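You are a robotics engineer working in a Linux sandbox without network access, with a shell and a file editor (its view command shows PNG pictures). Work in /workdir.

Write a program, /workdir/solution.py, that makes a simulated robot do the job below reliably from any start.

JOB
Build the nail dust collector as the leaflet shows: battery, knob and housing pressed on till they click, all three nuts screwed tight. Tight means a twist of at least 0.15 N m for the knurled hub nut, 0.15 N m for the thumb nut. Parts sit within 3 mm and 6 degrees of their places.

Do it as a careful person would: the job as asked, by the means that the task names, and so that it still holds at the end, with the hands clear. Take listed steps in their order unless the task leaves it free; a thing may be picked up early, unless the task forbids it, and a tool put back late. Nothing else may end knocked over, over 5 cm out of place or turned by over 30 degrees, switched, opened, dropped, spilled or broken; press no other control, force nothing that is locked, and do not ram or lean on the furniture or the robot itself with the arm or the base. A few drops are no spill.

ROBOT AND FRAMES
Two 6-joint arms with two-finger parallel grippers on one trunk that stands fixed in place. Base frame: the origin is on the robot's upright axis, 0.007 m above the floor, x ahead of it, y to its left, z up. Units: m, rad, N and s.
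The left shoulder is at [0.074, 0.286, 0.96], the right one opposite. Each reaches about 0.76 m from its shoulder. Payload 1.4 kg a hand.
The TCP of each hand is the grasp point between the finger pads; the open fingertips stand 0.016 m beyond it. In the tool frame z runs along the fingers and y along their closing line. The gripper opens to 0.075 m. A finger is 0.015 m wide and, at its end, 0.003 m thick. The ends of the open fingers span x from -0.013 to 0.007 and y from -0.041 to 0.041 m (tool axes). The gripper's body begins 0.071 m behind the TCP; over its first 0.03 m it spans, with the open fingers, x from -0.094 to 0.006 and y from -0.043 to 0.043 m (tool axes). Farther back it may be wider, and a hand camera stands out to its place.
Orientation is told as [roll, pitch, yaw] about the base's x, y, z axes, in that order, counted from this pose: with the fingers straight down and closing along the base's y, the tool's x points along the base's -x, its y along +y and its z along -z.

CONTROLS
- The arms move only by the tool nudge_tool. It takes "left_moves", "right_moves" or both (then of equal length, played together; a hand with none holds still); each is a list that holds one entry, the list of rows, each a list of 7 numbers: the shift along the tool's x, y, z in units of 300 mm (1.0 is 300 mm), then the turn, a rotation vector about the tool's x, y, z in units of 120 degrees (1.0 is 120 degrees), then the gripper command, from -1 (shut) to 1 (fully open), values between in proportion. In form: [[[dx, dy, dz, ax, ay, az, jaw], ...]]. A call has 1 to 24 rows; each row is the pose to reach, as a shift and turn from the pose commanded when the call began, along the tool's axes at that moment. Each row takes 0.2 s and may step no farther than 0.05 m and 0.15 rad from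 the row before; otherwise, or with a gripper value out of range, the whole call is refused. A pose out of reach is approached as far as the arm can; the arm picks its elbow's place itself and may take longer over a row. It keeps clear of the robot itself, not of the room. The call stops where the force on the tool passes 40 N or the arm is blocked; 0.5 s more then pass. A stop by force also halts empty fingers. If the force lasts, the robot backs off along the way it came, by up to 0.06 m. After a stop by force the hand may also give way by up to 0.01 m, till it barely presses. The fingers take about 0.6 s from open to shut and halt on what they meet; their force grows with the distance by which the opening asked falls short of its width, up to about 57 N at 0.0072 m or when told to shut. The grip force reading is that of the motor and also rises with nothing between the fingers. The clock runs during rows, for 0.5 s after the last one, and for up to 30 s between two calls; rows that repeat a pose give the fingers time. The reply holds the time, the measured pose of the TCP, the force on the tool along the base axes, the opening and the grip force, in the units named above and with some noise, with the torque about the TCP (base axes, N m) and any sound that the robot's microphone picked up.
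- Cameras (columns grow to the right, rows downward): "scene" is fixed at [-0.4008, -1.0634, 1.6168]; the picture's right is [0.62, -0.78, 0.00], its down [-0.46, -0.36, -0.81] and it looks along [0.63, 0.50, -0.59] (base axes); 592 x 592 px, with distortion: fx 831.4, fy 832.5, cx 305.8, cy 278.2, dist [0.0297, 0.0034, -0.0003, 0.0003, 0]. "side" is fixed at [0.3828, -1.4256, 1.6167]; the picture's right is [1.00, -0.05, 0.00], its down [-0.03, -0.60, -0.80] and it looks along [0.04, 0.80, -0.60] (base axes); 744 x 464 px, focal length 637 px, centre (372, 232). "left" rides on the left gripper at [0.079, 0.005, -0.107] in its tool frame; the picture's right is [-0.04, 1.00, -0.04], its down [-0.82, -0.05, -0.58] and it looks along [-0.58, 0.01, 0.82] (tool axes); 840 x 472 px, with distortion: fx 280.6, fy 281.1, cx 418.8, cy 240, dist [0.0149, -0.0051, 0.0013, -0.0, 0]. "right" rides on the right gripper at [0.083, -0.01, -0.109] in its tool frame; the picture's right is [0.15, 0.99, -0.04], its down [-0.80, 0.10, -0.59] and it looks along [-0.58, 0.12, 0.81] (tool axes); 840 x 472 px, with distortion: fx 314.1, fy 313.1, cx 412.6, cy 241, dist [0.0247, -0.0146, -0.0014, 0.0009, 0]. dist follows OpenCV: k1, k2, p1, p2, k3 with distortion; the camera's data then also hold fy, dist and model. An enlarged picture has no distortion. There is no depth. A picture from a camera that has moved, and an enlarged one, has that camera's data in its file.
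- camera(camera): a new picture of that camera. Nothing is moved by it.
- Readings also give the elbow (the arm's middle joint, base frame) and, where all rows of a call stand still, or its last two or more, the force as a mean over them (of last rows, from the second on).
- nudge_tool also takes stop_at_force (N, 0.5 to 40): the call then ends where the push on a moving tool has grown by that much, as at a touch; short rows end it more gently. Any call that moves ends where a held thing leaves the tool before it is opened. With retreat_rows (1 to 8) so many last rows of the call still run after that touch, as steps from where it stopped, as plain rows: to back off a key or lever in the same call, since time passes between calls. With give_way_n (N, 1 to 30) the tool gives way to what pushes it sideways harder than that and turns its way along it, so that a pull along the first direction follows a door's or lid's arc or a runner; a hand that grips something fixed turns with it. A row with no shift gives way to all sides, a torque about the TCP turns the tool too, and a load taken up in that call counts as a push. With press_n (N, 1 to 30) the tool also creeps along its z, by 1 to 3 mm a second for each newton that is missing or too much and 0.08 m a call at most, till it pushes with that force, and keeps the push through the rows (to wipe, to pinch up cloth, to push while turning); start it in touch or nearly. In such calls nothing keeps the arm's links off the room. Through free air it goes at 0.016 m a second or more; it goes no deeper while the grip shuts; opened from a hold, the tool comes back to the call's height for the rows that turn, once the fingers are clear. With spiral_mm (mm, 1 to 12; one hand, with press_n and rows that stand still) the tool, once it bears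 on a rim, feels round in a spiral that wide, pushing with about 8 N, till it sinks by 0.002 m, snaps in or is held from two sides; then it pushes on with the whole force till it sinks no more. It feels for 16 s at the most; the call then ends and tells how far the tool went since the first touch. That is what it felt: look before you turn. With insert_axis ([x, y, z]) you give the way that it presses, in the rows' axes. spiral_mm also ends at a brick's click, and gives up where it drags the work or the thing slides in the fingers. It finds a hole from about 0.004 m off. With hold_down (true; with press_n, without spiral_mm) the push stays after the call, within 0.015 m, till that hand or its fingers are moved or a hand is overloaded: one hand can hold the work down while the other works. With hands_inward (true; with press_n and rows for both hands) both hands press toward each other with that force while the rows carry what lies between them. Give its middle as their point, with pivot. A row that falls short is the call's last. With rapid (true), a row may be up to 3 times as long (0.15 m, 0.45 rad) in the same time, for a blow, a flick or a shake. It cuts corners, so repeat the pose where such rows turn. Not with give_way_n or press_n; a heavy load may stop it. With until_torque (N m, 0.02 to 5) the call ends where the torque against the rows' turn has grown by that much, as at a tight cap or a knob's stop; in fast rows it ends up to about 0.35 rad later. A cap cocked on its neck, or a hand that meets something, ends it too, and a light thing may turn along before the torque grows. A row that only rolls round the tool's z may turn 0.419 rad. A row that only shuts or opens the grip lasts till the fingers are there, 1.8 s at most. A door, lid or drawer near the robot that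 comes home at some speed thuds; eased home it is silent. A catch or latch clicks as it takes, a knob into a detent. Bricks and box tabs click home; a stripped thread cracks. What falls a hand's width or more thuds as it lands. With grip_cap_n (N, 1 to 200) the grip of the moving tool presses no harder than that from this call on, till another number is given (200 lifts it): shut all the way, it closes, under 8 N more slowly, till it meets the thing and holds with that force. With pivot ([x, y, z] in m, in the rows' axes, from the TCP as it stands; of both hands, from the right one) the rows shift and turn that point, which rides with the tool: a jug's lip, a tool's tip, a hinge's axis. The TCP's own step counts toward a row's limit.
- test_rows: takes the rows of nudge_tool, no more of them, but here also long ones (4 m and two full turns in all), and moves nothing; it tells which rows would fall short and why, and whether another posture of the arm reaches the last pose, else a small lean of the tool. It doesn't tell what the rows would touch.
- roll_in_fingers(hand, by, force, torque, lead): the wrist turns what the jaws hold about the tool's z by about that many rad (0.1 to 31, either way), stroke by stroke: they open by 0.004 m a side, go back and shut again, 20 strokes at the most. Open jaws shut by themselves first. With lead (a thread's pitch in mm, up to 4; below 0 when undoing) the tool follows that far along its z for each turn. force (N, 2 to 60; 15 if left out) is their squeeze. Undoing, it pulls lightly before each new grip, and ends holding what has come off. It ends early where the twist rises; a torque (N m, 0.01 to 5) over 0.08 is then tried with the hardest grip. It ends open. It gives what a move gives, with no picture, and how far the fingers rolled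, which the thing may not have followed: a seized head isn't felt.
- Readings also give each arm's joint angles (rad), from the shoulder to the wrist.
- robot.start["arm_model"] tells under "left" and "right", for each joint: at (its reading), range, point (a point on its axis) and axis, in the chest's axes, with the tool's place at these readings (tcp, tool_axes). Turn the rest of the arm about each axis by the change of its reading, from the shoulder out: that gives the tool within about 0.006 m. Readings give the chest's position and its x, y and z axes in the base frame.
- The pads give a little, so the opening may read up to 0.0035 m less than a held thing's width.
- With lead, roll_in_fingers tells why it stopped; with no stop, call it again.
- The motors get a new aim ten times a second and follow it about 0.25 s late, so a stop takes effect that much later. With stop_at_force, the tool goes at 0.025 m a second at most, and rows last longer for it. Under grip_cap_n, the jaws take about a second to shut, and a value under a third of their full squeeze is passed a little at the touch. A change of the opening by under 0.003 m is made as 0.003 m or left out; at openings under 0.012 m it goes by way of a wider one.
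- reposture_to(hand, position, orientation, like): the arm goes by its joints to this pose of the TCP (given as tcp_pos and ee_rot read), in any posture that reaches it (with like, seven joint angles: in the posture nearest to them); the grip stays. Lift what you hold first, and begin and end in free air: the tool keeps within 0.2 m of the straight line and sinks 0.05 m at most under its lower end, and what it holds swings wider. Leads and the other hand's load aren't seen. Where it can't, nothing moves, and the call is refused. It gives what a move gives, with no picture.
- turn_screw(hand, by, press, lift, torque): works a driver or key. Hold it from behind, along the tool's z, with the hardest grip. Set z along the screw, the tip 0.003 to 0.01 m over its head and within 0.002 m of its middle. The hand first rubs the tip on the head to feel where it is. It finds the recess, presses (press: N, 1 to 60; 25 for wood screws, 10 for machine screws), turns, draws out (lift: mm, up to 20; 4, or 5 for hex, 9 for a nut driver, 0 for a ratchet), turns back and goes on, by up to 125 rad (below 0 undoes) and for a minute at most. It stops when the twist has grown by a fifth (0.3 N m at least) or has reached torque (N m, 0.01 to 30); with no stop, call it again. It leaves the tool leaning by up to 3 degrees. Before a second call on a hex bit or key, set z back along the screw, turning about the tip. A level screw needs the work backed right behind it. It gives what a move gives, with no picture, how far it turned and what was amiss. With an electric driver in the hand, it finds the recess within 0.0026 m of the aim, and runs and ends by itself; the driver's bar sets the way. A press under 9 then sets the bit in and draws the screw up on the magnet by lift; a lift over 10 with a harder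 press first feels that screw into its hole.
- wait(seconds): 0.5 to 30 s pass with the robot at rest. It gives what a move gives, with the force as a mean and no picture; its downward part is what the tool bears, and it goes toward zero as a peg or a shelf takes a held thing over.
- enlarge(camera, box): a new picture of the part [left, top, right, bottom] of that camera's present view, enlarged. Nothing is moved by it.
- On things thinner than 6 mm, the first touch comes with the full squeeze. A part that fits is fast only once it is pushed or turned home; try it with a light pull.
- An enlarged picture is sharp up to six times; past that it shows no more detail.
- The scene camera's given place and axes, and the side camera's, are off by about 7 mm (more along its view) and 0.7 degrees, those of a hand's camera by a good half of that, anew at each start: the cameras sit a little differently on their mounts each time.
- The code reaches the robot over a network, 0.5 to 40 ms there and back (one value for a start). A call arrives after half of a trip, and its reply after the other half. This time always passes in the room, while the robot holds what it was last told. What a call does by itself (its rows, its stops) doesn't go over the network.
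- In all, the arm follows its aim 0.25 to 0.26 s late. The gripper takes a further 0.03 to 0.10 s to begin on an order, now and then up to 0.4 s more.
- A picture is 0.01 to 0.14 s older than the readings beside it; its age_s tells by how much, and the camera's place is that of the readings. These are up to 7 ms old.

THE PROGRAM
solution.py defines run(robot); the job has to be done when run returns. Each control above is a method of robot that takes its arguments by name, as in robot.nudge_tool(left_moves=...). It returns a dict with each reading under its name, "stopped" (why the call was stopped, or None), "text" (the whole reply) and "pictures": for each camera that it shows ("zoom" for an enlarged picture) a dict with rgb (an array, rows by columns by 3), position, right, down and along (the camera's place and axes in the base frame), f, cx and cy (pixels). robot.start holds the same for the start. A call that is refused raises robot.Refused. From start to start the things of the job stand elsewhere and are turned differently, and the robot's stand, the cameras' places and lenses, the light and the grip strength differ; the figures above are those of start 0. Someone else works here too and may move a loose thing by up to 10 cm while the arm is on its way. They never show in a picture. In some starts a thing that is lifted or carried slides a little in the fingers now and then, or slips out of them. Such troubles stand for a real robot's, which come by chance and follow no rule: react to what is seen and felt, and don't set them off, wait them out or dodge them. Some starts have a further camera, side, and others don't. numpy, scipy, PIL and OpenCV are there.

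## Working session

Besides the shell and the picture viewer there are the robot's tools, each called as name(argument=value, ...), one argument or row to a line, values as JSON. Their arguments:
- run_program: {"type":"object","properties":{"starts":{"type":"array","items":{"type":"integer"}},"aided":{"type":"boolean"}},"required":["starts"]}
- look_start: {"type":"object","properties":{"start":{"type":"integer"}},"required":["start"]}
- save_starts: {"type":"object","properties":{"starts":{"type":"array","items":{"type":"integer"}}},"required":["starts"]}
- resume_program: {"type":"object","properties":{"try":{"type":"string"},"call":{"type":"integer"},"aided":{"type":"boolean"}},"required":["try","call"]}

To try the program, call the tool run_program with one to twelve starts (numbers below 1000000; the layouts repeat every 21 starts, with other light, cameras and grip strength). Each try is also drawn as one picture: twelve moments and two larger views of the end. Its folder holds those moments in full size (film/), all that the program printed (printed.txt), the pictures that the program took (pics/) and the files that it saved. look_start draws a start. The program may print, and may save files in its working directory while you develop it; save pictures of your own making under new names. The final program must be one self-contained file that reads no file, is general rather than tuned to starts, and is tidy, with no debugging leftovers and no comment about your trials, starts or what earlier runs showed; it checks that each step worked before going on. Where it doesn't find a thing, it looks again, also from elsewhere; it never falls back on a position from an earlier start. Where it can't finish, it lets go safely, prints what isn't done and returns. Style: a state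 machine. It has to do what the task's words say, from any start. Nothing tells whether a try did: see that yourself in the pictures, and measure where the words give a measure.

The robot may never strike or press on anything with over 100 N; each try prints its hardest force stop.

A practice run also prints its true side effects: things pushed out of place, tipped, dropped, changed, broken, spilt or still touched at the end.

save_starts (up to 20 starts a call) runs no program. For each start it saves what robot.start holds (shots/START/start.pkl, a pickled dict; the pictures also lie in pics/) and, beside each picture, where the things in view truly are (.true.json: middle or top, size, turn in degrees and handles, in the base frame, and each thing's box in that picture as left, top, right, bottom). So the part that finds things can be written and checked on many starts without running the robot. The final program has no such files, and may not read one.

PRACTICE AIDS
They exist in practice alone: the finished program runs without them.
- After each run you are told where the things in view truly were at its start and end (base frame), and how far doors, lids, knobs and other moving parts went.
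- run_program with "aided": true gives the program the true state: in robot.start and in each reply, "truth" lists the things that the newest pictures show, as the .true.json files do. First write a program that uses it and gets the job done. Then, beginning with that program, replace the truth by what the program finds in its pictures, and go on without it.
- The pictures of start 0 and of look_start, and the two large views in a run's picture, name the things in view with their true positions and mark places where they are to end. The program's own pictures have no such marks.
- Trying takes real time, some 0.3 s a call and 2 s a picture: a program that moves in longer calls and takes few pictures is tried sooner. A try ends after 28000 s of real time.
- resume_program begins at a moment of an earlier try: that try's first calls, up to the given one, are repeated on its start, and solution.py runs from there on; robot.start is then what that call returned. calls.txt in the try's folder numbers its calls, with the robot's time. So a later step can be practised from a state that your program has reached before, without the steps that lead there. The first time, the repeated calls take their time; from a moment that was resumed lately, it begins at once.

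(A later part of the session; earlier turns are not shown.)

```bash
cd /workdir && cat src/40_belief.py src/45_motion.py src/50_kit.py
```

```text
# ---------------------------------------------------------------- what is believed about all poses

class Belief:
    """One error-state Kalman filter for the arms' faults, the cameras' mounts, the kit's size and all poses."""
    SIZE = 200

    def __init__(self):
        self.P = np.zeros((self.SIZE, self.SIZE))
        self.members, self.used, self.scale = [], 0, 1.0
        self.states = self.enlist(self, [0.05])

    def enlist(self, member, sigmas):
        states = self.used + np.arange(len(sigmas))
        self.P[states, states] = np.square(sigmas)
        self.members.append(member)
        self.used += len(sigmas)
        return states

    def correct(self, change):
        self.scale *= math.exp(change[0])

    def update(self, H, information, residual, pull=0.0):
        """residual() is what was measured less what is believed."""
        PH = self.P @ H.T
        gain = PH @ np.linalg.inv(np.eye(len(H)) + information @ H @ PH)
        done = np.zeros(self.SIZE)
        for _ in range(2):
            change = gain @ (information @ (residual() + H @ done) + pull) - done
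            done += change
            for member in self.members:
                member.correct(change[member.states])
        self.P -= gain @ information @ PH.T
        self.P = (self.P + self.P.T) / 2


class Posed:
    """Something with a pose T, and a jacobian that tells how the filter's state nudges it."""

    def seen_from(self, other):
        return inv(other.T) @ self.T

    def jacobian_from(self, other):
        T = other.T
        return twice(T[:3, :3].T) @ (self.jacobian() - lever(self.T[:3, 3] - T[:3, 3]) @ other.jacobian())


class Frame(Posed):
    """An uncertain pose that rides on a parent, or stands in the base frame."""

    def __init__(self, belief, parent, local, sigmas):
        self.belief, self.parent, self.local = belief, parent, local
        self.states = belief.enlist(self, sigmas)

    @property
    def T(self):
        return self.parent.T @ self.local if self.parent else self.local

    def correct(self, change):
        self.local = nudged(self.local, change)

    def jacobian(self):
        J, R = np.zeros((6, Belief.SIZE)), np.eye(3)
        if self.parent:
            R = self.parent.T[:3, :3]
            J = lever(R @ self.local[:3, 3]) @ self.parent.jacobian()
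        J[:, self.states] = twice(R)
        return J

    def attach(self, parent):
        H, P = self.jacobian_from(parent), self.belief.P
        self.local, self.parent = self.seen_from(parent), parent
        P[self.states] = H @ P
        P[:, self.states] = P @ H.T

    def loosen(self, sigmas, about=None):
        """It may have moved by so much, along its parent's axes and about a point in its parent's frame."""
        L = np.eye(6) if about is None else lever(self.local[:3, 3] - about)
        self.belief.P[np.ix_(self.states, self.states)] += L @ np.diag(sigmas ** 2) @ L.T

    def put(self, parent, T, sigmas):
        self.parent, self.local = parent, inv(parent.T) @ T
        self.belief.P[self.states] = self.belief.P[:, self.states] = 0.0
        self.loosen(sigmas)

    def pin(self, local, sigmas):
        """Takes it as measured that the frame has this pose on its parent."""
        self.belief.update(self.jacobian_from(self.parent), np.diag(sigmas ** -2.0), lambda: gap(local, self.local))


def camera_pose(picture):
    U, _, V = np.linalg.svd(np.array([picture["right"], picture["down"], picture["along"]]).T)
    return pose(picture["position"], U @ V)


class Camera(Frame):
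    def __init__(self, belief, name, picture, arm=None):
        self.name, self.whole = name, View(picture)
        self.given = inv(arm.reading) @ camera_pose(picture) if arm else camera_pose(picture)
        self.gain = np.ones(3)
        super().__init__(belief, arm, self.given, spread(5, 0.4) if arm else spread(9, 0.7))


# ---------------------------------------------------------------- moving an arm

class Setback(Exception):
    """A step did not go as planned."""


class Arm(Posed):
    """An arm's readings and commands. T is where its tool is believed to be in truth."""
    OFFSET = np.array([20, 20, 20, 25, 25, 50]) * 1e-3
    SLACK = np.array([2.5, 1.2, 1.5, 4, 4, 6]) * 1e-3
    SAG = np.array([3, 4, 12]) * 1e-3
    SLACK_TRAVEL = np.array([0.01, 0.1, 0.1, 0.05, 0.02, 0.02])

    def __init__(self, robot, belief, side):
        self.robot, self.belief, self.side = robot, belief, side
        self.sign = 1 if side == "right" else -1
        chest, model = np.array(robot.start["chest position"]), robot.start["arm_model"][side]
        self.base = chest + (0.06, -0.3 * self.sign, 0.0)
        self.faults = np.zeros(15)
        self.states = belief.enlist(self, np.concatenate([self.OFFSET, self.SLACK, self.SAG]))
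        self.q, self.opening, self.load = None, FULL_OPENING, None
        self.read(robot.start)
        U, _, V = np.linalg.svd(np.array(model["tool_axes"]).T)
        self.note(pose(chest + model["tcp"], U @ V))
        self.aim = self.reading
        self.camera = Camera(belief, side, robot.start["pictures"][side], self)

    def read(self, reply):
        roll, pitch, yaw = reply[self.side + "_ee_rot"]
        self.note(pose(reply[self.side + "_tcp_pos"], rot_z(yaw) @ rot_y(pitch) @ rot_x(roll) @ rot_y(math.pi)))
        self.width = reply[self.side + "_gripper_width"]
        self.force = np.array(reply[self.side + "_contact_force"])

    def note(self, reading):
        """Takes a new reading of the tool's pose. What was known of the joints' slack fades as they move."""
        q = inverse(self.base, reading, None)
        if self.q is not None:
            moved = np.abs(q - self.q)
            kept = np.exp(-(moved + 0.1 * moved.max()) / self.SLACK_TRAVEL)
            slack, P = self.states[6:12], self.belief.P
            self.faults[6:12] *= kept
            P[slack] *= kept[:, None]
            P[:, slack] *= kept
            P[slack, slack] += (1 - kept ** 2) * self.SLACK ** 2
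        self.reading, self.q = reading, q
        self.effect = self.fault_effect(q)
        self.correct(0.0)

    def fault_effect(self, q):
        """How offsets, slack and sag under the arm's own weight add to the joint angles."""
        _, points, axes = forward(self.base, q)
        middles = [(points[1] + points[2]) / 2, (points[2] + points[3]) / 2, points[4] + 0.04 * axes[5]]
        weights = [-14.4 * UP, -9.6 * UP, -14.4 * UP]
        effect = np.hstack([np.eye(6), np.eye(6), np.zeros((6, 3))])
        for i in range(3):
            effect[i + 1, 12 + i] = np.cross(middles[i:] - points[i + 1], weights[i:]).sum(0) @ axes[1]
        return effect

    def correct(self, change):
        self.faults += change
        self.true_q = self.q + self.effect @ self.faults
        self.T = forward(self.base, self.true_q)[0]

    def jacobian(self):
        T, points, axes = forward(self.base, self.true_q)
        J = np.zeros((6, Belief.SIZE))
        J[:, self.states] = np.vstack([np.cross(axes, T[:3, 3] - points).T, axes.T]) @ self.effect
        return J

    def play(self, aims, opening=None, **options):
        """Commands these poses one after the other. Gives the last reply."""
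        self.opening = self.opening if opening is None else min(opening, FULL_OPENING)
        for first in range(0, len(aims), 16):
            steps = [inv(self.aim) @ aim for aim in aims[first:first + 16]]
            rows = [[*(S[:3, 3] / 0.3), *(rot_log(S[:3, :3]) / (120 * DEG)), 2 * self.opening / FULL_OPENING - 1]
                    for S in steps]
            try:
                reply = self.robot.nudge_tool(**{self.side + "_moves": [np.array(rows).tolist()]}, **options)
            except self.robot.Refused as refusal:
                raise Setback(f"a move was refused: {refusal}") from None
            self.read(reply)
            self.aim = self.reading if reply["stopped"] else aims[first + len(steps) - 1]
            if reply["stopped"]:
                break
        return reply

    def follow(self, postures, opening=None):
        """Goes through true joint angles."""
        aims = [forward(self.base, q - self.fault_effect(q) @ self.faults)[0] for q in postures]
        if self.play(dense([self.aim] + aims), opening)["stopped"]:
            raise Setback(f"the {self.side} arm was stopped on its way")

    def step(self, d, pace=0.03, opening=None, **options):
        """Nudges the commanded pose along a straight line, by pace (m) a row."""
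        return self.play(dense([self.aim, nudged(self.aim, d)], pace), opening, **options)

    def rise(self, dz, pace=0.03, **options):
        return self.step(np.array([0, 0, dz, 0, 0, 0]), pace, **options)

    def go(self, T, pace=0.03, **options):
        return self.step(gap(T, self.T), pace, **options)

    def jaws(self, opening, **options):
        return self.play([self.aim], opening, **options)


def dense(poses, pace=0.045):
    """The poses after the first, with as many between them as the rows' limits need."""
    rows = []
    for A, B in zip(poses, poses[1:]):
        d = gap(B, A)
        count = int(max(norm(d[:3]) / pace, norm(d[3:]) / 0.145)) + 1
        rows += [nudged(A, d * (k + 1) / count) for k in range(count)]
    return rows


# ---------------------------------------------------------------- the parts, how they are held and where they go

ROUND = 24


class Kind:
    """turns: how often it looks the same in a full turn. grips: (point in mm, width in mm, yaws in degrees)."""

    def __init__(self, name, shape, colour, turns, grips, count=1, flips=False):
        self.name, self.shape, self.colour, self.turns, self.count = name, shape, colour, turns, count
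        self.grips = [(np.array(point) * MM, width * MM, yaw * DEG) for point, width, yaws in grips for yaw in yaws]
        self.flip = pose(2 * shape.middle, rot_x(math.pi)) if flips else None


CHASSIS = Kind("chassis", chassis_shape(), GREY, 1, [((68, y, 22), 54, (90, 270)) for y in (-40, 0, 40)])
KNOB = Kind("knob", knob_shape(), PINK, ROUND, [((0, 0, 9.5), 22, [0])])
BATTERY = Kind("battery", battery_shape(), GREEN, 2, [((0, 0, 29), 46, [0]), ((0, 0, 29), 34, [90])])
DAMPER = Kind("damper", ring_shape(7, 11, BLUE), BLUE, ROUND, [((0, 0, 8.5), 14, [0])], 4, True)
MOTOR = Kind("motor", motor_shape(), BLACK, 4, [((0, 0, 12.5), 34, range(0, 90, 15))])
IMPELLER = Kind("impeller", impeller_shape(), GREEN, 6, [((0, 0, 17.5), 32, range(0, 60, 15))])
HUB_NUT = Kind("hub nut", ring_shape(10.8, 12, BRASS), BRASS, ROUND, [((0, 0, 9.5), 22, [0])], 1, True)
HOUSING = Kind("housing", housing_shape(), GREY, 2, [((60, y, 69.5), 4, (90, 270)) for y in (0, -30, 30)]
               + [((x, 60, 69.5), 4, (0, 180)) for x in (-32, 32)])
FILTER = Kind("filter", filter_shape(), BLACK, 2, [((35, 0, 18), 3, (90, 270)), ((35, 0, 18), 32, (0, 180))])
GRILLE = Kind("grille", grille_shape(), PINK, 2, [((0, 0, 12.5), 12, [90]), ((0, 0, 12.5), 60, [0])])
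THUMB_NUT = Kind("thumb nut", ring_shape(11.3, 13, BLACK), BLACK, ROUND, [((0, 0, 9.5), 23, [0])], 2, True)
KIT = [CHASSIS, HOUSING, GRILLE, FILTER, IMPELLER, MOTOR, BATTERY, KNOB, HUB_NUT, DAMPER, THUMB_NUT]


def turned(T, count):
    return [T @ pose(R=rot_z(2 * math.pi * k / count)) for k in range(count)]


class Thing(Frame):
    def __init__(self, belief, kind):
        super().__init__(belief, None, np.eye(4), np.zeros(6))
        self.kind, self.name, self.shape = kind, kind.name, kind.shape
        self.known, self.seat = False, None

    @property
    def middle(self):
        return apply(self.T, self.shape.middle * self.belief.scale)

    def body(self, T=None):
        return self.shape, self.belief.scale, self.T if T is None else T


class Seat:
    """Where a part goes on its host (mm), how far it slides in (mm), and how it is made fast."""

    def __init__(self, kind, host, place, depth, fixing=None, turns=None):
        self.kind, self.host, self.fixing = kind, host, fixing
        self.place, self.depth, self.turns = np.array(place) * MM, depth * MM, turns or kind.turns
        self.thing = None

    def pose(self, above=0.0):
        return self.host.T @ pose(self.place * self.host.belief.scale + UP * above)

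    @property
    def mouth(self):
        return self.depth * self.host.belief.scale

    def nearest(self, T, above=0.0):
        """The pose over this seat that is the least turned from T."""
        own = self.pose(above)
        yaw = heading((inv(own) @ T)[:3, 0])
        return own @ pose(R=rot_z(yaw if self.turns == ROUND else yaw - wrap(yaw, 2 * math.pi / self.turns)))

    def misfit(self, thing):
        """How far a thing is beside and above this seat, and how far it is turned from it."""
        d = inv(self.nearest(thing.T)) @ thing.T
        return norm(d[:2, 3]), d[2, 3], norm(rot_log(d[:3, :3]))


def leaflet_steps(chassis, motor, housing):
    posts = [(FAN_X + x, y, PLATE_TOP) for x in span(POST) for y in span(POST)]
    return [Seat(KNOB, chassis, (*KNOB_SHAFT, 34), 10, "press"),
            Seat(BATTERY, chassis, (*BAY, BAY_FLOOR), POD_TOP - BAY_FLOOR, "press"),
            *[Seat(DAMPER, chassis, post, 22) for post in posts],
            Seat(MOTOR, chassis, (FAN_X, 0, 23), 11),
            Seat(IMPELLER, motor, (0, 0, 18), 29, turns=ROUND),
            Seat(HUB_NUT, motor, (0, 0, 36), 11, "screw"),
            Seat(HOUSING, chassis, (FAN_X, 0, PLATE_TOP), 8, "press"),
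            Seat(FILTER, housing, (0, 0, 62), 10),
            Seat(GRILLE, housing, (0, 0, 72), 18),
            *[Seat(THUMB_NUT, housing, (0, y, 76), 14, "screw") for y in span(STUD_Y)]]
```

```bash
cd /workdir && cat src/55_world.py src/60_plan.py exp/dev.py
```

```text
# ---------------------------------------------------------------- the robot and the table

class World:
    FIT_ERROR = spread((0.12, 0.12, 0.5), 0.25)

    def __init__(self, robot):
        self.robot, self.belief = robot, Belief()
        self.left, self.right = self.arms = [Arm(robot, self.belief, side) for side in ("left", "right")]
        self.fixed = [Camera(self.belief, name, robot.start["pictures"][name])
                      for name in ("scene", "side") if name in robot.start["pictures"]]
        self.table = Frame(self.belief, None, pose((0, 0, self.right.base[2] - 0.22)), spread((0, 0, 30), 0))
        self.things = [Thing(self.belief, kind) for kind in KIT for _ in range(kind.count)]
        self.fixtures = []

    def all(self, kind):
        return [thing for thing in self.things if thing.kind is kind]

    def bodies(self, but=()):
        """What stands on the table."""
        return ([thing.body() for thing in self.things if thing.known and thing not in but]
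                + [(shape, 1.0, self.table.T @ T) for shape, T in self.fixtures])

    def occluders(self, camera, but=()):
        hands = [(hand_shape(round(arm.width / MM), arm.camera is not camera), 1.0, arm.T) for arm in self.arms]
        back = inv(camera.T)
        return [(shape, scale, back @ T) for shape, scale, T in self.bodies(but) + hands]

    def snap(self, camera, points, margin):
        """An enlarged picture of the points with a margin (m) round them, or None if they are out of view."""
        points, whole = apply(inv(camera.T), points), camera.whole
        points = points[points[:, 2] > 0.03]
        if not len(points):
            return None
        uv, pad = whole.project(points), whole.f * margin / points[:, 2:]
        low, high = np.maximum((uv - pad).min(0), 0), np.minimum((uv + pad).max(0), whole.size)
        if np.any(high - low < 4):
            return None
        half = whole.size * min(1.0, max(np.max((high - low) / whole.size), 1 / 6)) / 2
        middle = np.clip((low + high) / 2, half, whole.size - half)
        box = np.rint([*(middle - half), *(middle + half)]).astype(int).tolist()
        picture = self.robot.enlarge(camera=camera.name, box=box)["pictures"]["zoom"]
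        if camera.parent:
            camera.parent.note(camera_pose(picture) @ inv(camera.given))
        return View(picture, camera.gain)

    def expect(self, camera, frame, scaled=True):
        """A frame's believed pose in a camera's frame, how that hangs on the state, and its covariance."""
        expected, H = frame.seen_from(camera), frame.jacobian_from(camera)
        if scaled:
            H[:3, self.belief.states[0]] -= expected[:3, 3]
        return expected, H, H @ self.belief.P @ H.T + np.diag(spread(0.5, 0.4) ** 2)

    def accept(self, camera, frame, fit, scaled=True):
        _, H, _ = self.expect(camera, frame, scaled)
        before, ray = self.belief.scale, unit(fit.T[:3, 3])
        axes = twice(rot_exp(np.cross(UP, ray)))
        error = self.FIT_ERROR * np.repeat([max(1.0, norm(fit.T[:3, 3]) / 0.2), 1.0], 3)
        soften = np.linalg.inv(np.eye(6) + fit.information @ axes @ np.diag(error ** 2) @ axes.T)

        def residual():
            size = self.belief.scale / before if scaled else 1.0
            return gap(pose(fit.T[:3, 3] * size, fit.T[:3, :3]), frame.seen_from(camera))

        self.belief.update(H, soften @ fit.information, residual, soften @ fit.pull)

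    def match(self, view, shape, scale, expected, covariance, others):
        """The best fit of a shape near where it is expected."""
        middle = apply(expected, shape.middle * scale)
        L, across = lever(middle - expected[:3, 3]), np.eye(3) - np.outer(unit(middle), unit(middle))
        radius = 3 * math.sqrt(np.linalg.eigvalsh(across @ (L @ covariance @ L.T)[:3, :3] @ across)[-1])
        fits = [Fit(view, shape, scale, expected, expected, covariance, others,
                    min(30.0, max(8.0, min(radius, 3 * MM) * view.f / middle[2])))]
        if fits[0].score < 0.8 or radius > 4 * MM:
            swing = 2.5 * math.sqrt(expected[:3, 2] @ covariance[3:, 3:] @ expected[:3, 2])
            count = 0 if shape.extent < 0.02 else min(3, int(swing / (4 * DEG) + 0.5))
            poses = [expected @ pose(R=rot_z(k * 4 * DEG)) for k in range(-count, count + 1)]
            fits += [Fit(view, shape, scale, start, expected, covariance, others, reach)
                     for _, start, reach in search(view, shape, scale, poses, radius + 3 * MM, others, 2)]
        for fit in fits:
            d = gap(fit.T, expected)
            fit.surprise = d @ np.linalg.solve(covariance, d)
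        return max(fits, key=lambda fit: fit.score - 0.002 * fit.surprise)

    def sight(self, camera, view, thing):
        expected, _, covariance = self.expect(camera, thing)
        fit = self.match(view, thing.shape, self.belief.scale, expected, covariance, self.occluders(camera, [thing]))
        thing.fit = fit
        if fit.score < 0.5 or (fit.share < 0.12 and fit.count < 60) or fit.surprise > 60:
            return False
        self.accept(camera, thing, fit)
        return True

    def look(self, camera, things, focus=None, margin=0.015):
        """Takes one picture and learns from it where the things are. Gives those that it shows as expected."""
        if focus is None:
            focus = np.vstack([apply(thing.T, thing.shape.corners * self.belief.scale) for thing in things])
        view = self.snap(camera, focus, margin)
        return [thing for thing in things if view and self.sight(camera, view, thing)]

    def find_fingers(self, arm):
        """Learns how a hand's camera sits from where it sees the fingers."""
        shape = hand_shape(round(arm.width / MM, 1), False, True)
        view = self.snap(arm.camera, apply(arm.T, shape.corners[shape.corners[:, 2] > -0.02]), 0.02)
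        expected, _, covariance = self.expect(arm.camera, arm, False)
        fit = self.match(view, shape, 1.0, expected, covariance, [])
        arm.fit = fit
        if fit.score > 0.5:
            self.accept(arm.camera, arm, fit, False)
        return fit.score > 0.5


# ---------------------------------------------------------------- choosing grips and paths

PICK_GAP, RELEASE_GAP = 16 * MM, 9 * MM
TILTS = np.array([0, 7, -7, 14, -14, 21, -21, 28, -28, 35, -35, 41, -41, 46, 50]) * DEG


class Hold:
    """The hand's pose in a thing's frame, and the thing's width between the fingers."""

    def __init__(self, thing, grip, tilt, aside=0.0):
        point, width, yaw = grip
        R = hand_axes(yaw, tilt)
        tips = np.array([(x, 0, z) for z, *ends, _, _ in FINGER[:2] for x in ends]) * MM - PINCH
        lift = -np.min(tips @ R[2]) - tips[0, 2]
        self.G = pose(point * thing.belief.scale + rot_z(yaw) @ (aside, 0, lift) - R @ PINCH, R)
        self.width, self.tilt = width * thing.belief.scale, tilt


class Planner:
    def __init__(self, world):
        self.world = world

    def clearance(self, moving, bodies, limit):
        for body in moving:
            shape, scale, T = body
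            limit = min(limit, apply(T, shape.corners * scale)[:, 2].min() - self.world.table.T[2, 3])
            for other in bodies:
                limit = separation(body, other, limit)
        return limit

    @staticmethod
    def strain(arm, T, rise=0.0):
        """How awkward a tool pose is for the arm; infinite if it cannot get there and rise from there."""
        outward = unit((T[:3, 3] - arm.base) * (1, 1, 0)) * 4 * MM
        qs = [inverse(arm.base, shifted(T, outward + UP * dz), -0.1) for dz in (0.0, rise)]
        if any(q is None or leeway(q - arm.faults[:6]) < 0.02 for q in qs):
            return math.inf
        tilt = math.acos(min(1.0, -T[2, 2]))
        return ((tilt / (25 * DEG)) ** 2 + (T[2, 1] / 0.25) ** 2 + 0.15 * qs[0][5] ** 2
                + (max(0.0, 1.0 - qs[1][2]) / 0.5) ** 2 + (max(0.0, 0.2 - min(map(leeway, qs))) / 0.15) ** 2)

    def crowding(self, T, opening, bodies):
        room = self.clearance([(hand_shape(round(opening / MM)), 1.0, raised(T, 5 * MM))], bodies, 6 * MM)
        return math.inf if room < 2 * MM else ((6 * MM - room) / (3 * MM)) ** 2

    def best(self, arm, thing, hold, poses, spare, rise, bound):
        """Of the thing's poses the one that is handled best with this hold, and its cost."""
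        bodies, found = self.world.bodies([thing]), None
        for cost, X in sorted(((self.strain(arm, X @ hold.G, rise), X) for X in poses), key=lambda item: item[0]):
            if cost >= bound:
                break
            cost += self.crowding(X @ hold.G, hold.width + spare, bodies + [thing.body(X)])
            if cost < bound:
                bound, found = cost, X
        return (math.inf, None) if found is None else (bound, found)

    def direct(self, arm, thing, seat):
        """The best way from where a thing is into its seat: cost, hold, the thing's pose there and here."""
        plan = (math.inf, None, None, None)
        for tilt, grip in itertools.product(TILTS, thing.kind.grips):
            hold = Hold(thing, grip, tilt)
            take, source = self.best(arm, thing, hold, turned(thing.T, thing.kind.turns), PICK_GAP, 0.04, plan[0])
            if source is not None:
                put, goal = self.best(arm, thing, hold, turned(seat.pose(), seat.turns), RELEASE_GAP,
                                      seat.mouth + 0.02, plan[0] - take)
                if goal is not None:
                    plan = (take + put, hold, source, goal)
        return plan

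    @staticmethod
    def lifted(arm, q, height):
        T = forward(arm.base, q)[0]
        if height <= T[2, 3]:
            return q
        straight = inverse(arm.base, raised(T, height - T[2, 3]), 0.02)
        if straight is not None:
            return straight
        for _ in range(3):
            p = forward(arm.base, q)[0][:3, 3]
            q = q - np.eye(6)[1] * (height - p[2]) / norm((p - arm.base)[:2])
        return q

    def path(self, arm, T, opening):
        """Postures that lead to a tool pose over whatever is in the way, no higher than needed."""
        ends, bodies = [arm.true_q, inverse(arm.base, T, None)], self.world.bodies([arm.load])

        def room(H):
            load = [arm.load.body(H @ arm.load.local)] if arm.load else []
            return self.clearance([(hand_shape(round(opening / MM)), 1.0, H)] + load, bodies, 0.02)

        needed = [min(0.008, room(arm.T) - 4 * MM), 0.016, min(0.008, room(T) - 4 * MM)]
        for height in min(arm.T[2, 3], T[2, 3]) + np.arange(0, 0.32, 0.015):
            stops = [ends[0], *(self.lifted(arm, q, height) for q in ends), ends[1]]
            legs = [[] if a is b else joint_line(arm, a, b) for a, b in zip(stops, stops[1:])]
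            if all(room(H) >= least for first, leg, least in zip(stops, legs, needed)
                   for H in dense([forward(arm.base, q)[0] for q in [first] + leg], 0.02)):
                return sum(legs, [])
        raise Setback(f"the {arm.side} arm has no clear path")


def joint_line(arm, a, b):
    poses = [forward(arm.base, q)[0] for q in np.linspace(a, b, 7)]
    steps = [gap(A, B) for A, B in zip(poses, poses[1:])]
    count = int(6 * max(max(norm(d[:3]) / 0.042, norm(d[3:]) / 0.135) for d in steps)) + 1
    return list(np.linspace(a, b, count + 1)[1:])

import pickle, sys, traceback, time as _time
np.set_printoptions(precision=1, suppress=True, linewidth=220)
class Recorder:
    def __init__(s, robot):
        s._r = robot; s.start = robot.start; s.Refused = robot.Refused; s.truth = robot.start.get('truth')
        s._f = open('log.pkl', 'wb'); s._save('start', {}, robot.start); s.n = 0; s.real = 0; s.pics = 0; s.t = 0; s.last = robot.start
        global REC, OUT; REC = s; OUT = open('my.txt', 'w')
    def _save(s, name, kw, r):
        d = dict(r); d['pictures'] = {k: {a: b for a, b in v.items() if a != 'rgb'} for k, v in r['pictures'].items()}
        pickle.dump((name, kw, d), s._f); s._f.flush()
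    def __getattr__(s, name):
        def f(**kw):
            t = _time.time(); s.n += 1
            r = getattr(s._r, name)(**kw); s.real += _time.time() - t; s._save(name, kw, r); s.pics += len(r['pictures'])
            if r.get('truth'): s.truth = r['truth']
            if 'time' in r:
                s.t = r['time']; s.last = r
                opts = {k: v for k, v in kw.items() if k[-5:] not in ('moves', '_axis', 'pivot')}
                extra = {k: v for k, v in r.items() if k not in s.start and k != 'truth' and not any(x in k for x in ('mean force', 'joints allow', 'stops so', 'stopped'))}
                if opts or r['stopped'] or extra: say('   CALL', name, opts, '|', r['stopped'], extra)
            return r
        return f
def say(*a):
    print(f'[{REC.n} p{REC.pics} {REC.t:.0f}s]', *a, file=OUT, flush=True)
TRUE = {'collector chassis': CHASSIS, 'fan housing': HOUSING, 'pleated filter': FILTER, 'top grille': GRILLE, 'fan motor': MOTOR, 'impeller': IMPELLER, 'battery pack': BATTERY, 'speed knob': KNOB, 'fan damper': DAMPER, 'knurled hub nut': HUB_NUT, 'thumb nut': THUMB_NUT}
def truth_of(thing):
    c = [t for t in (REC.truth or []) if TRUE.get(t['name']) is thing.kind]
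    return min(c, key=lambda t: norm(np.array(t['centre']) - thing.middle)) if c else None
_sight = World.sight
def sight(self, camera, view, thing):
    ref = camera.parent or camera; before = thing.seen_from(ref); ok = _sight(self, camera, view, thing); f = thing.fit; t = truth_of(thing)
    say('    sight', camera.name, thing.name, 'ok' if ok else 'NO', '%.2f sh %.2f su %.0f' % (f.score, f.share, f.surprise), gap(thing.seen_from(ref), before) * 1e3,
        f"err {(thing.middle - t['centre']) * 1e3} {t['tilt']}" if t else '')
    pickle.dump((REC.pics, thing.name, self.belief.scale, f.T, f.score, ok), FITS); FITS.flush()
    return ok
World.sight = sight
FITS = open('fits.pkl', 'wb')
```

```bash
cd /workdir && cat exp/p3.py && cat tools/show.py && sed -n '/^def strokes/,/^def two_finger/p' exp/p2.py
```

```text
import os
START = int(os.getcwd().split('start')[-1]) if 'start' in os.getcwd() else 0
def seed(w):
    ch = [t for t in REC.truth if 'chassis' in t['name']][0]
    w.table.local[2, 3] = ch['foot_top_z'][0]; w.belief.P[w.table.states[2], w.table.states[2]] = .003 ** 2
    w.belief.scale = ch['size'][0] / .2; w.belief.P[0, 0] = .01 ** 2
    for t in REC.truth:
        k = TRUE.get(t['name'])
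        if not k:
            if 'board' in t['name']:
                s = Shape(20); s.box(span(t['size'][0] * 500), span(t['size'][1] * 500), (0, t['size'][2] * 1e3), SLATE)
                w.fixtures.append((s.done(), pose([*t['centre'][:2], 0], rot_z(t['yaw'] * DEG))))
            continue
        th = [x for x in w.all(k) if not x.known][0]; R = rot_z(t['yaw'] * DEG)
        if t['tilt'] > 60: R = R @ rot_y(math.pi / 2)
        th.put(w.table, pose(np.array(t['centre']) - R @ k.shape.middle * w.belief.scale, R), spread((4, 4, 0), (0, 0, 1)) if k is CHASSIS else spread(4, 2)); th.known = True
def focus(w, arm, thing):
    return np.vstack([apply(thing.T, thing.shape.corners * w.belief.scale)])
def level(thing):
    thing.pin(pose(thing.local[:3, 3], rot_z(heading(thing.local[:3, 0]))), spread(1e3, (.3, .3, 1e3)))
def gf(arm): return REC.last[arm.side + '_grip_force']
def tq(arm): return np.array(REC.last[arm.side + '_ft_torque'])
SQ = []
def pick(w, pl, arm, thing, hold, source):
    V = inv(thing.T) @ source
    goal = lambda dz: raised(thing.T @ V @ hold.G, dz)
    op = hold.width + PICK_GAP
    top = apply(thing.T, thing.shape.corners * w.belief.scale)[:, 2].max() - goal(0)[2, 3] + .016
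    arm.follow(pl.path(arm, goal(top + .03), op), op)
    for dz in (top + .005, .003, 0):
        if not w.look(arm.camera, [thing], margin=.02): raise Setback('lost')
        if thing.shape.extent < .03: level(thing)
        arm.go(goal(dz)); say('approach', gap(arm.T, goal(dz)) * 1e3, arm.force)
    w.look(arm.camera, [thing], margin=.02); say('at', gap(arm.T, goal(0)) * 1e3)
    if thing.kind is DAMPER:
        if not SQ:
            for sq in (0, .5, 1, 1.5, 2, 3):
                arm.jaws(hold.width - sq * MM); a = arm.width; arm.jaws(hold.width - sq * MM); w.snap(arm.camera, focus(w, arm, thing), .005)
                say('squeeze', sq, round(hold.width * 1e3, 2), a, arm.width, gf(arm)); arm.jaws(.02)
        SQ.append([1.2, .8, 1.6, 1.0][len(SQ) % 4]); arm.play([arm.aim] * 3, hold.width - SQ[-1] * MM)
    else: arm.jaws(0)
    say('width', arm.width, hold.width, gf(arm), SQ[-1:])
    thing.local = thing.local @ V; thing.attach(arm); arm.load = thing
    thing.loosen(spread((.5, 4, .3), (4, 1, 4)), PINCH); thing.pin(inv(hold.G), spread((1e3, .3, 1e3), (1, 1e3, 1)) if thing.kind.turns != ROUND else spread((1e3, .3, 1e3), 1e3)); w.look(arm.camera, [thing], margin=.02)
    arm.rise(.03); thing.loosen(spread(.3, 1), PINCH); w.look(arm.camera, [thing], margin=.02); say('in hand', gap(thing.local, inv(hold.G)) * 1e3, arm.width)
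def servo(w, arm, thing, seat, above, refs, n, tol, off=(0, 0, 0)):
    for k in range(n):
        thing.loosen(spread(.05, .05), PINCH)
        w.look(arm.camera, refs + [thing], focus(w, arm, thing), .04)
        X = shifted(seat.nearest(thing.T, above), np.array(off)); e = gap(X, thing.T); say('servo', e * 1e3, arm.force)
        if norm(e[:2]) < tol and abs(e[2]) < .002 and norm(e[3:]) * thing.shape.extent < 2 * tol: return
        arm.play([nudged(arm.aim, gap(X @ inv(thing.local), arm.T) * (1 if norm(e[:3]) > .003 else .7))] * 3)
def rel(w, arm, thing, seat, refs, tag):
    thing.loosen(spread(1, 1), PINCH if arm.load else None); refs[0].loosen(spread((1, 1, 0), (0, 0, 1)))
    w.look(arm.camera, refs + [thing], focus(w, arm, thing), .04)
    a, b = truth_of(thing), truth_of(refs[0]); m = seat.misfit(thing)
    if not a or not b: return say(tag, 'misfit', np.array(m) * 1e3, a)
    say(tag, 'misfit', np.array(m) * 1e3, 'true rel', rot_z(-b['yaw'] * DEG) @ (np.array(a['centre']) - b['centre']) / w.belief.scale * 1e3, round((a['foot_top_z'][0] - b['foot_top_z'][0]) * 1e3 / w.belief.scale, 1), a['yaw'], a['tilt'], 'ch', b['centre'], b['yaw'], 'F', arm.force, 'M', tq(arm).tolist(), 'lag', gap(arm.aim, arm.reading) * 1e3, arm.width)
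def two_finger(w, pl, arm, thing, seat, refs):
    c = []
    for X in turned(thing.T, 4):
        for yaw in (45, 225):
            for tilt in (0, .2, .4, -.2, -.4):
                R = hand_axes(yaw * DEG, tilt); m = 60 * MM * w.belief.scale - .0385 / math.sqrt(2)
                H = X @ pose(np.array([m, m, .072 * w.belief.scale]) - R @ (.002, 0, .0162), R); c.append((pl.strain(arm, H, .02), H))
    H = min(c, key=lambda x: x[0])[1]; G = inv(thing.T) @ H
    arm.follow(pl.path(arm, raised(H, .02), .075), .075)
    for dz in (.006, .004):
        w.look(arm.camera, refs + [thing]); arm.go(raised(thing.T @ G, dz))
    for k in range(14):
        r = arm.rise(-.003, .001); rel(w, arm, thing, seat, refs, 'two')
        if r.get('heard') or arm.force[2] > 31 or r['stopped']: break
    arm.rise(.003 * k + .01); rel(w, arm, thing, seat, refs, 'after two')
    return r.get('heard')
def pry(w, arm, thing, seat, refs):
    inward = unit((thing.middle - arm.T[:3, 3]) * (1, 1, 0)); n = arm.T[:3, 1] * np.sign(arm.T[:3, 1] @ inward); axis = np.cross(UP, n); start = arm.aim; c = thing.T[:3, 3]
    slope, rate = {33: (.25, 1.5), 54: (.8, 0), 75: (.55, 0), 40: (.25, 1.5), 61: (.55, 0)}[START]
    c = c - arm.T[:3, 3] + arm.reading[:3, 3]; grip = apply(arm.reading, (0, 0, 0))
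    for k in range(16):
        F = unit(UP - slope * n) * min(32, 6 + 3 * k); want = np.r_[F, np.cross(c - arm.reading[:3, 3], F)]
        T, p, ax = forward(arm.base, arm.q); J = np.vstack([np.cross(ax, T[:3, 3] - p).T, ax.T])
        dq = -J.T @ (want - np.r_[arm.force, tq(arm)]) / np.array([400, 400, 400, 30, 20, 20]) * .8
        d = J @ dq; d = d / max(1, norm(d[:3]) / .008); d[3:] += axis * rate * DEG
        r = arm.step(d, .002); w.snap(arm.camera, focus(w, arm, thing), 0); t = truth_of(thing); ch = truth_of(refs[0])
        say('pry', k, 'd', d * 1e3, 'F', arm.force, 'M', tq(arm).tolist(), 'Mc', (tq(arm) + np.cross(arm.reading[:3, 3] - c, arm.force)).round(2).tolist(), arm.width, t['centre'], t['foot_top_z'], t['tilt'], ch['centre'], gap(arm.reading, start) * 1e3)
        if r.get('heard') or r['stopped']: break
    arm.play(dense([arm.aim, start], .005)); return True
def strokes(w, pl, arm, thing, seat, refs):
    def hand(yaw, tilt, dz=0):
        h = Hold(thing, (np.array([0, 0, .0085]), .02, 0), tilt); return pose(seat.pose(seat.misfit(thing)[1] + dz)[:3, 3], rot_z(yaw)) @ h.G
    rad = heading(thing.middle - arm.base); best = []
    for tilt in TILTS[:11]:
        run_ = []
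        for y in np.arange(2.0, -2.01, -.1):
            H = hand(rad + y, tilt); ok = pl.strain(arm, H) < 1e3 and pl.crowding(H, .032, w.bodies([thing])) < 1e3
            run_ = run_ + [rad + y] if ok else []
            if len(run_) > len(best): best, bt = run_, tilt
    say('stroke', len(best), bt / DEG); y0, y1 = best[0], best[-1]; op = .033; pitch = .002
    arm.follow(pl.path(arm, hand(y0, bt, .02), op), op)
    for k in range(14):
        for j in range(2):
            thing.loosen(spread((.3, .3, 2), .3)); rel(w, arm, thing, seat, refs, f'before {k}'); arm.go(hand(y0, bt))
        z0 = seat.misfit(thing)[1]; arm.jaws(0); say('shut', arm.width, arm.force, tq(arm).tolist())
        n = 1 if z0 > .003 else 6
        for j in range(n):
            a = y0 + (y1 - y0) * j / n; b = y0 + (y1 - y0) * (j + 1) / n
            try: arm.follow([inverse(arm.base, hand(y, bt, -.002 + (y - y0) / 6.28 * pitch), None) for y in np.linspace(a, b, int(abs(a - b) / .14) + 2)[1:]])
            except Setback as e: say(e); break
            w.snap(arm.camera, focus(w, arm, thing), .06); t = truth_of(thing); c = truth_of(refs[0])
            say('  turn', round((b - y0) / DEG), 'F', arm.force, 'M', tq(arm).tolist(), 'lag', gap(arm.aim, arm.reading) * 1e3, t and (t['yaw'], t['centre'], t['tilt']), c and (c['yaw'], c['centre']), arm.width)
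            if abs(tq(arm)[2]) > .5: break
        big = abs(tq(arm)[2]) > .2
        arm.jaws(op); refs[0].loosen(spread((3, 3, 0), (0, 0, 5))); thing.loosen(spread((.3, .3, 2), .3)); rel(w, arm, thing, seat, refs, f'after {k}')
        if big and z0 < .003: break
        arm.follow([inverse(arm.base, hand(y, bt, .002), None) for y in np.linspace(b, y0, int(abs(y0 - b) / .14) + 2)[1:]])
    arm.rise(.03); rel(w, arm, thing, seat, refs, 'end')
def upright(w, pl, arm, thing):
    d = unit((thing.middle - arm.base) * [1, 1, 0]); arm.follow(pl.path(arm, pose(thing.middle - d * .02 + UP * .08, hand_axes(heading(d), .3)), .075), .075)
    v = w.snap(arm.camera, focus(w, arm, thing), .02); C = inv(arm.camera.T); s = w.belief.scale
    Ps = [C @ pose(thing.middle - R @ thing.shape.middle * s, R) for R in (rot_z(a * DEG) @ rot_y(math.pi / 2) for a in range(0, 360, 8))]
    sc, T, _ = search(v, thing.shape, s, Ps, .015, w.occluders(arm.camera, [thing]))[0]; thing.put(w.table, arm.camera.T @ T, spread(4, 4)); w.sight(arm.camera, v, thing)
    say('cap heading', heading(thing.T[:3, 2]) / DEG, 'radial', heading(d) / DEG, truth_of(thing))
    plans = []
    for tilt in (45, -45, 42, -42, 48, -48):
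        h = Hold(thing, (np.array([0, 0, .022]), .046, 0), tilt * DEG)
        a, src = pl.best(arm, thing, h, turned(thing.T, 2), PICK_GAP, .04, 99)
        spot = pose([*thing.middle[:2], thing.middle[2] - .017 * s]); b, dst = pl.best(arm, thing, h, turned(spot, 24), RELEASE_GAP, .04, 99); say(tilt, a, b); plans.append((a + b, h, src, dst))
    c, h, src, dst = min(plans, key=lambda p: p[0]); pick(w, pl, arm, thing, h, src)
    arm.follow(pl.path(arm, raised(dst, .015) @ inv(thing.local), arm.width)); thing.loosen(spread(.3, 2), PINCH); w.look(arm.camera, [thing])
    arm.rise(-.025, .002, stop_at_force=5); say('set down', arm.force, gap(thing.T, dst) * 1e3); arm.jaws(h.width + .015); thing.attach(w.table); arm.load = None
    arm.rise(.05); thing.loosen(spread(3, 3)); w.look(arm.camera, [thing])
def stats(w, pl, arm):
    rng = np.random.default_rng(0); H = pose([.5, -.3, .9], hand_axes(.3, .2)); arm.follow(pl.path(arm, H, .075)); A = arm.aim
    for name, f in dict(one=[1], dwell3=[1] * 3, dwell6=[1] * 6, dwell12=[1] * 12, ramp4=[.25, .5, .75, 1], ramp8=list(np.linspace(0, 1, 9)[1:])).items():
        for size in (1, 4):
            E = []
            for k in range(14):
                d = gap(shifted(A, rng.normal(size=3) * size * MM), arm.aim); arm.play([nudged(arm.aim, d * t) for t in f]); a = arm.reading
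                arm.play([arm.aim]); E.append([*gap(arm.aim, a)[:3], *gap(arm.aim, arm.reading)[:3], *gap(arm.reading, a)[:3]])
            say(name, size, 'mean', (np.mean(E, 0) * 1e3).round(2).tolist(), 'sd', (np.std(E, 0) * 1e3).round(2).tolist())
def run(robot):
    robot = Recorder(robot); w = World(robot); pl = Planner(w); seed(w); arm = w.right
    ch, mo, ho = [w.all(k)[0] for k in (CHASSIS, MOTOR, HOUSING)]; seats = leaflet_steps(ch, mo, ho)
    w.left.follow(pl.path(w.left, pose([.3, .4, 1], hand_axes(0, .3)), .075))
    d = unit((ch.middle - arm.base) * [1, 1, 0])
    for k, (r, z, y) in enumerate([(.1, .16, -.7), (.06, .11, .7), (.1, .13, 0)]):
        arm.follow(pl.path(arm, pose(ch.middle - d * r + UP * z, hand_axes(heading(d) + y, .3)), .075)); w.find_fingers(arm); w.look(arm.camera, [ch])
    if START == 29: return stats(w, pl, arm)
    todo = [9, 11] if START in (96, 82) else [9]
    if START != 54: HOUSING.grips = [(np.array([58, y, 50]) * MM, 8 * MM, a * DEG) for y in (0, -12, 12) for a in (90, 270)]
    for seat in [seats[i] for i in todo]:
        kind = seat.kind
        try:
            if seat.host is not ch and not seat.host.seat: continue
            if kind is BATTERY: upright(w, pl, arm, w.all(kind)[0])
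            t0 = _time.time(); plans = [(pl.direct(arm, th, seat), th) for th in w.all(kind) if th.known and not th.seat]
            (cost, hold, source, goal), thing = min(plans, key=lambda p: p[0][0])
            say('=====', kind.name, cost, hold and hold.tilt / DEG, _time.time() - t0)
            if hold is None: continue
            pick(w, pl, arm, thing, hold, source)
            refs = [ch] + ([seat.host] if seat.host is not ch else []) + (w.all(GRILLE) if kind is THUMB_NUT else [])
            say('carry'); arm.follow(pl.path(arm, raised(goal, seat.mouth + .02) @ inv(thing.local), arm.width))
            servo(w, arm, thing, seat, seat.mouth + .003, refs, 9, .0004)
            for k in range(12):
                h = seat.misfit(thing)[1]
                if arm.force[2] > 6 or h < .001: break
                arm.rise(-min(h + .001, .003 if h > seat.mouth - .003 else .008), .001); rel(w, arm, thing, seat, refs, 'down')
            heard = None
            if kind is HOUSING: heard = START in (96, 82) or pry(w, arm, thing, seat, refs)
            if kind in (BATTERY, GRILLE):
                if seat.misfit(thing)[1] > seat.mouth - .003:
                    r = arm.play([arm.aim] * 2, press_n=10, spiral_mm=3, insert_axis=(-arm.T[2, :3]).tolist()); arm.aim = arm.reading; rel(w, arm, thing, seat, refs, 'spiral')
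                for k in range(14):
                    r = arm.rise(-.0025, .001); rel(w, arm, thing, seat, refs, 'pressed')
                    if r.get('heard') or arm.force[2] > 30: break
            for k in range(10):
                if arm.force[2] < 4: break
                arm.rise(.003); say('ease', arm.force, gap(arm.aim, arm.reading) * 1e3)
            arm.jaws(hold.width + RELEASE_GAP); thing.attach(seat.host); arm.load = None; thing.seat = seat
            arm.rise(seat.mouth + .01); thing.loosen(spread((1, 1, 4), 2)); rel(w, arm, thing, seat, refs, 'left')
            if kind is HOUSING and not heard: two_finger(w, pl, arm, thing, seat, refs)
            if seat.fixing == 'screw': strokes(w, pl, arm, thing, seat, refs)
        except Exception:
            say(traceback.format_exc())
            if arm.load: arm.jaws(.05); arm.load.attach(w.table); arm.load = None
            arm.rise(.04)
"""show.py run cols width pic... ; pic numbers are the p-numbers of my.txt; suffix r = raw"""
import sys; sys.path.insert(0,'/workdir/tools')
from lib import *; import rlog,pickle,os; from mont import mont
def pics(d):
    L=rlog.load(d); return [None]+[p for _,_,r in L[1:] for p in r['pictures'].values()]
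def fits(d):
    F=[];f=open(f'/workdir/runs/{d}/fits.pkl','rb')
    while 1:
        try:F.append(pickle.load(f))
        except Exception:return F
def view(p,gain=1.):
    p=dict(p); p['rgb']=cv2.imread(p['file'])[...,::-1]; return View(p,gain)
KIND={k.name:k for k in KIT}
def overlay(im,v,shape,sc,T,col,others=()):
    for u in Outline(v,shape,sc,T,others,500 if shape.extent>.03 else 70).uv: cv2.circle(im,tuple((u*16).astype(int).tolist()),14,col,-1,cv2.LINE_AA,4)
if __name__=='__main__':
    if os.path.exists('/tmp/m.png'): os.remove('/tmp/m.png')
    d=sys.argv[1]; P=pics(d); F=fits(d); ims=[]
    for a in sys.argv[4:]:
        if '_' in a: d=a; P=pics(d); F=fits(d); continue
        n=int(a.rstrip('r')); v=view(P[n]); im=cv2.imread(P[n]['file'])
        for k,name,sc,T,score,ok,*_ in F:
            if k==n and a[-1]!='r': overlay(im,v,KIND[name].shape,sc,T,(0,255,255) if ok else (0,0,255))
        cv2.putText(im,a,(5,25),0,.8,(0,0,255),2); ims.append(im)
    mont(ims,int(sys.argv[2]),'/tmp/m.png',int(sys.argv[3]))
def strokes(w, pl, arm, thing, seat, refs):
    def hand(yaw, tilt, dz=0):
        h = Hold(thing, (np.array([0, 0, .0085]), .02, 0), tilt); return pose(seat.pose(seat.misfit(thing)[1] + dz)[:3, 3], rot_z(yaw)) @ h.G
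    rad = heading(thing.middle - arm.base); best = []
    for tilt in TILTS[:11]:
        run_ = []
        for y in np.arange(2.0, -2.01, -.1):
            H = hand(rad + y, tilt); ok = pl.strain(arm, H) < 1e3 and pl.crowding(H, .032, w.bodies([thing])) < 1e3
            run_ = run_ + [rad + y] if ok else []
            if len(run_) > len(best): best, bt = run_, tilt
    say('stroke', len(best), bt / DEG); y0, y1 = best[0], best[-1]; op = .033; pitch = .002
    arm.follow(pl.path(arm, hand(y0, bt, .02), op), op)
    for k in range(14):
        for j in range(2):
            thing.loosen(spread((.3, .3, 2), .3)); rel(w, arm, thing, seat, refs, f'before {k}'); arm.go(hand(y0, bt))
        z0 = seat.misfit(thing)[1]; arm.jaws(0); say('shut', arm.width, arm.force, tq(arm).tolist())
        n = 1 if z0 > .003 else 6
        for j in range(n):
            a = y0 + (y1 - y0) * j / n; b = y0 + (y1 - y0) * (j + 1) / n
            try: arm.follow([inverse(arm.base, hand(y, bt, -.002 + (y - y0) / 6.28 * pitch), None) for y in np.linspace(a, b, int(abs(a - b) / .14) + 2)[1:]])
            except Setback as e: say(e); break
            w.snap(arm.camera, focus(w, arm, thing), .06); t = truth_of(thing); c = truth_of(refs[0])
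            say('  turn', round((b - y0) / DEG), 'F', arm.force, 'M', tq(arm).tolist(), 'lag', gap(arm.aim, arm.reading) * 1e3, t and (t['yaw'], t['centre'], t['tilt']), c and (c['yaw'], c['centre']), arm.width)
            if abs(tq(arm)[2]) > .5: break
        big = abs(tq(arm)[2]) > .2
        arm.jaws(op); refs[0].loosen(spread((3, 3, 0), (0, 0, 5))); thing.loosen(spread((.3, .3, 2), .3)); rel(w, arm, thing, seat, refs, f'after {k}')
        if big and z0 < .003: break
        arm.follow([inverse(arm.base, hand(y, bt, .002), None) for y in np.linspace(b, y0, int(abs(y0 - b) / .14) + 2)[1:]])
    arm.rise(.03); rel(w, arm, thing, seat, refs, 'end')
def upright(w, pl, arm, thing):
    d = unit((thing.middle - arm.base) * [1, 1, 0]); arm.follow(pl.path(arm, pose(thing.middle - d * .02 + UP * .08, hand_axes(heading(d), .3)), .075), .075)
    v = w.snap(arm.camera, focus(w, arm, thing), .02); C = inv(arm.camera.T); s = w.belief.scale
    Ps = [C @ pose(thing.middle - R @ thing.shape.middle * s, R) for R in (rot_z(a * DEG) @ rot_y(math.pi / 2) for a in range(0, 360, 8))]
    sc, T, _ = search(v, thing.shape, s, Ps, .015, w.occluders(arm.camera, [thing]))[0]; thing.put(w.table, arm.camera.T @ T, spread(4, 4)); w.sight(arm.camera, v, thing)
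    say('cap heading', heading(thing.T[:3, 2]) / DEG, 'radial', heading(d) / DEG, truth_of(thing))
    plans = []
    for tilt in (45, -45, 42, -42, 48, -48):
        h = Hold(thing, (np.array([0, 0, .022]), .046, 0), tilt * DEG)
        a, src = pl.best(arm, thing, h, turned(thing.T, 2), PICK_GAP, .04, 99)
        spot = pose([*thing.middle[:2], thing.middle[2] - .017 * s]); b, dst = pl.best(arm, thing, h, turned(spot, 24), RELEASE_GAP, .04, 99); say(tilt, a, b); plans.append((a + b, h, src, dst))
    c, h, src, dst = min(plans, key=lambda p: p[0]); pick(w, pl, arm, thing, h, src)
    arm.follow(pl.path(arm, raised(dst, .015) @ inv(thing.local), arm.width)); thing.loosen(spread(.3, 2), PINCH); w.look(arm.camera, [thing])
    arm.rise(-.025, .002, stop_at_force=5); say('set down', arm.force, gap(thing.T, dst) * 1e3); arm.jaws(h.width + .015); thing.attach(w.table); arm.load = None
    arm.rise(.05); thing.loosen(spread(3, 3)); w.look(arm.camera, [thing])
def stats(w, pl, arm):
    rng = np.random.default_rng(0); H = pose([.5, -.3, .9], hand_axes(.3, .2)); arm.follow(pl.path(arm, H, .075)); A = arm.aim
    for name, f in dict(one=[1], dwell3=[1] * 3, dwell6=[1] * 6, dwell12=[1] * 12, ramp4=[.25, .5, .75, 1], ramp8=list(np.linspace(0, 1, 9)[1:])).items():
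        for size in (1, 4):
            E = []
            for k in range(14):
                d = gap(shifted(A, rng.normal(size=3) * size * MM), arm.aim); arm.play([nudged(arm.aim, d * t) for t in f]); a = arm.reading
                arm.play([arm.aim]); E.append([*gap(arm.aim, a)[:3], *gap(arm.aim, arm.reading)[:3], *gap(arm.reading, a)[:3]])
            say(name, size, 'mean', (np.mean(E, 0) * 1e3).round(2).tolist(), 'sd', (np.std(E, 0) * 1e3).round(2).tolist())
def run(robot):
    robot = Recorder(robot); w = World(robot); pl = Planner(w); seed(w); arm = w.right
    ch, mo, ho = [w.all(k)[0] for k in (CHASSIS, MOTOR, HOUSING)]; seats = leaflet_steps(ch, mo, ho)
    w.left.follow(pl.path(w.left, pose([.3, .4, 1], hand_axes(0, .3)), .075))
    d = unit((ch.middle - arm.base) * [1, 1, 0])
    for k, (r, z, y) in enumerate([(.1, .16, -.7), (.06, .11, .7), (.1, .13, 0)]):
        arm.follow(pl.path(arm, pose(ch.middle - d * r + UP * z, hand_axes(heading(d) + y, .3)), .075)); w.find_fingers(arm); w.look(arm.camera, [ch])
    if START == 29: return stats(w, pl, arm)
    todo = {25: [2, 5, 3, 4, 6, 7, 8], 34: [2, 5, 3, 4, 6, 7, 8], 33: [9, 11, 12], 54: [9], 40: [9, 1], 46: [1], 55: [1]}[START]
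    for seat in [seats[i] for i in todo]:
        kind = seat.kind
        try:
            if seat.host is not ch and not seat.host.seat: continue
            if kind is BATTERY: upright(w, pl, arm, w.all(kind)[0])
            t0 = _time.time(); plans = [(pl.direct(arm, th, seat), th) for th in w.all(kind) if th.known and not th.seat]
            (cost, hold, source, goal), thing = min(plans, key=lambda p: p[0][0])
            say('=====', kind.name, cost, hold and hold.tilt / DEG, _time.time() - t0)
            if hold is None: continue
            pick(w, pl, arm, thing, hold, source)
            refs = [ch] + ([seat.host] if seat.host is not ch else []) + (w.all(GRILLE) if kind is THUMB_NUT else [])
            say('carry'); arm.follow(pl.path(arm, raised(goal, seat.mouth + .02) @ inv(thing.local), arm.width))
            servo(w, arm, thing, seat, seat.mouth + .003, refs, 9, .0004)
            for k in range(12):
                h = seat.misfit(thing)[1]
                if arm.force[2] > 6 or h < .001: break
                arm.rise(-min(h + .001, .003 if h > seat.mouth - .003 else .008), .001); rel(w, arm, thing, seat, refs, 'down')
            heard = None
            if kind is HOUSING and START != 54: heard = pry(w, arm, thing, seat, refs)
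            if kind is BATTERY:
                if seat.misfit(thing)[1] > seat.mouth - .003:
                    r = arm.play([arm.aim] * 2, press_n=10, spiral_mm=3, insert_axis=(-arm.T[2, :3]).tolist()); arm.aim = arm.reading; rel(w, arm, thing, seat, refs, 'spiral')
                for k in range(10):
                    r = arm.rise(-.003, .001); rel(w, arm, thing, seat, refs, 'pressed')
                    if r.get('heard') or arm.force[2] > 30: break
            for k in range(10):
                if arm.force[2] < 4: break
                arm.rise(.003); say('ease', arm.force, gap(arm.aim, arm.reading) * 1e3)
            arm.jaws(hold.width + RELEASE_GAP); thing.attach(seat.host); arm.load = None; thing.seat = seat
            arm.rise(seat.mouth + .01); thing.loosen(spread((1, 1, 4), 2)); rel(w, arm, thing, seat, refs, 'left')
            if kind is HOUSING and not heard: two_finger(w, pl, arm, thing, seat, refs)
            if seat.fixing == 'screw': strokes(w, pl, arm, thing, seat, refs)
        except Exception:
            say(traceback.format_exc())
            if arm.load: arm.jaws(.05); arm.load.attach(w.table); arm.load = None
            arm.rise(.04)
    if START in (46, 55, 54):
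        c = []
        for g in CHASSIS.grips:
            for tilt in TILTS:
                h = Hold(ch, g, tilt); c.append((pl.best(arm, ch, h, [ch.T], PICK_GAP, .04, 99)[0], h))
        cost, h = min(c, key=lambda x: x[0]); say('drag', cost, h.tilt)
        arm.follow(pl.path(arm, raised(ch.T @ h.G, .05), .07), .07)
        for dz in (.02, 0): w.look(arm.camera, [ch]); arm.go(raised(ch.T @ h.G, dz))
        arm.jaws(0)
        for k in range(3): arm.step(np.array([.025, 0, 0, 0, 0, 0]), .005); w.snap(arm.camera, focus(w, arm, ch), 0); say('dragged', arm.force, tq(arm).tolist(), truth_of(ch))
        arm.jaws(.07); arm.rise(.05)
```

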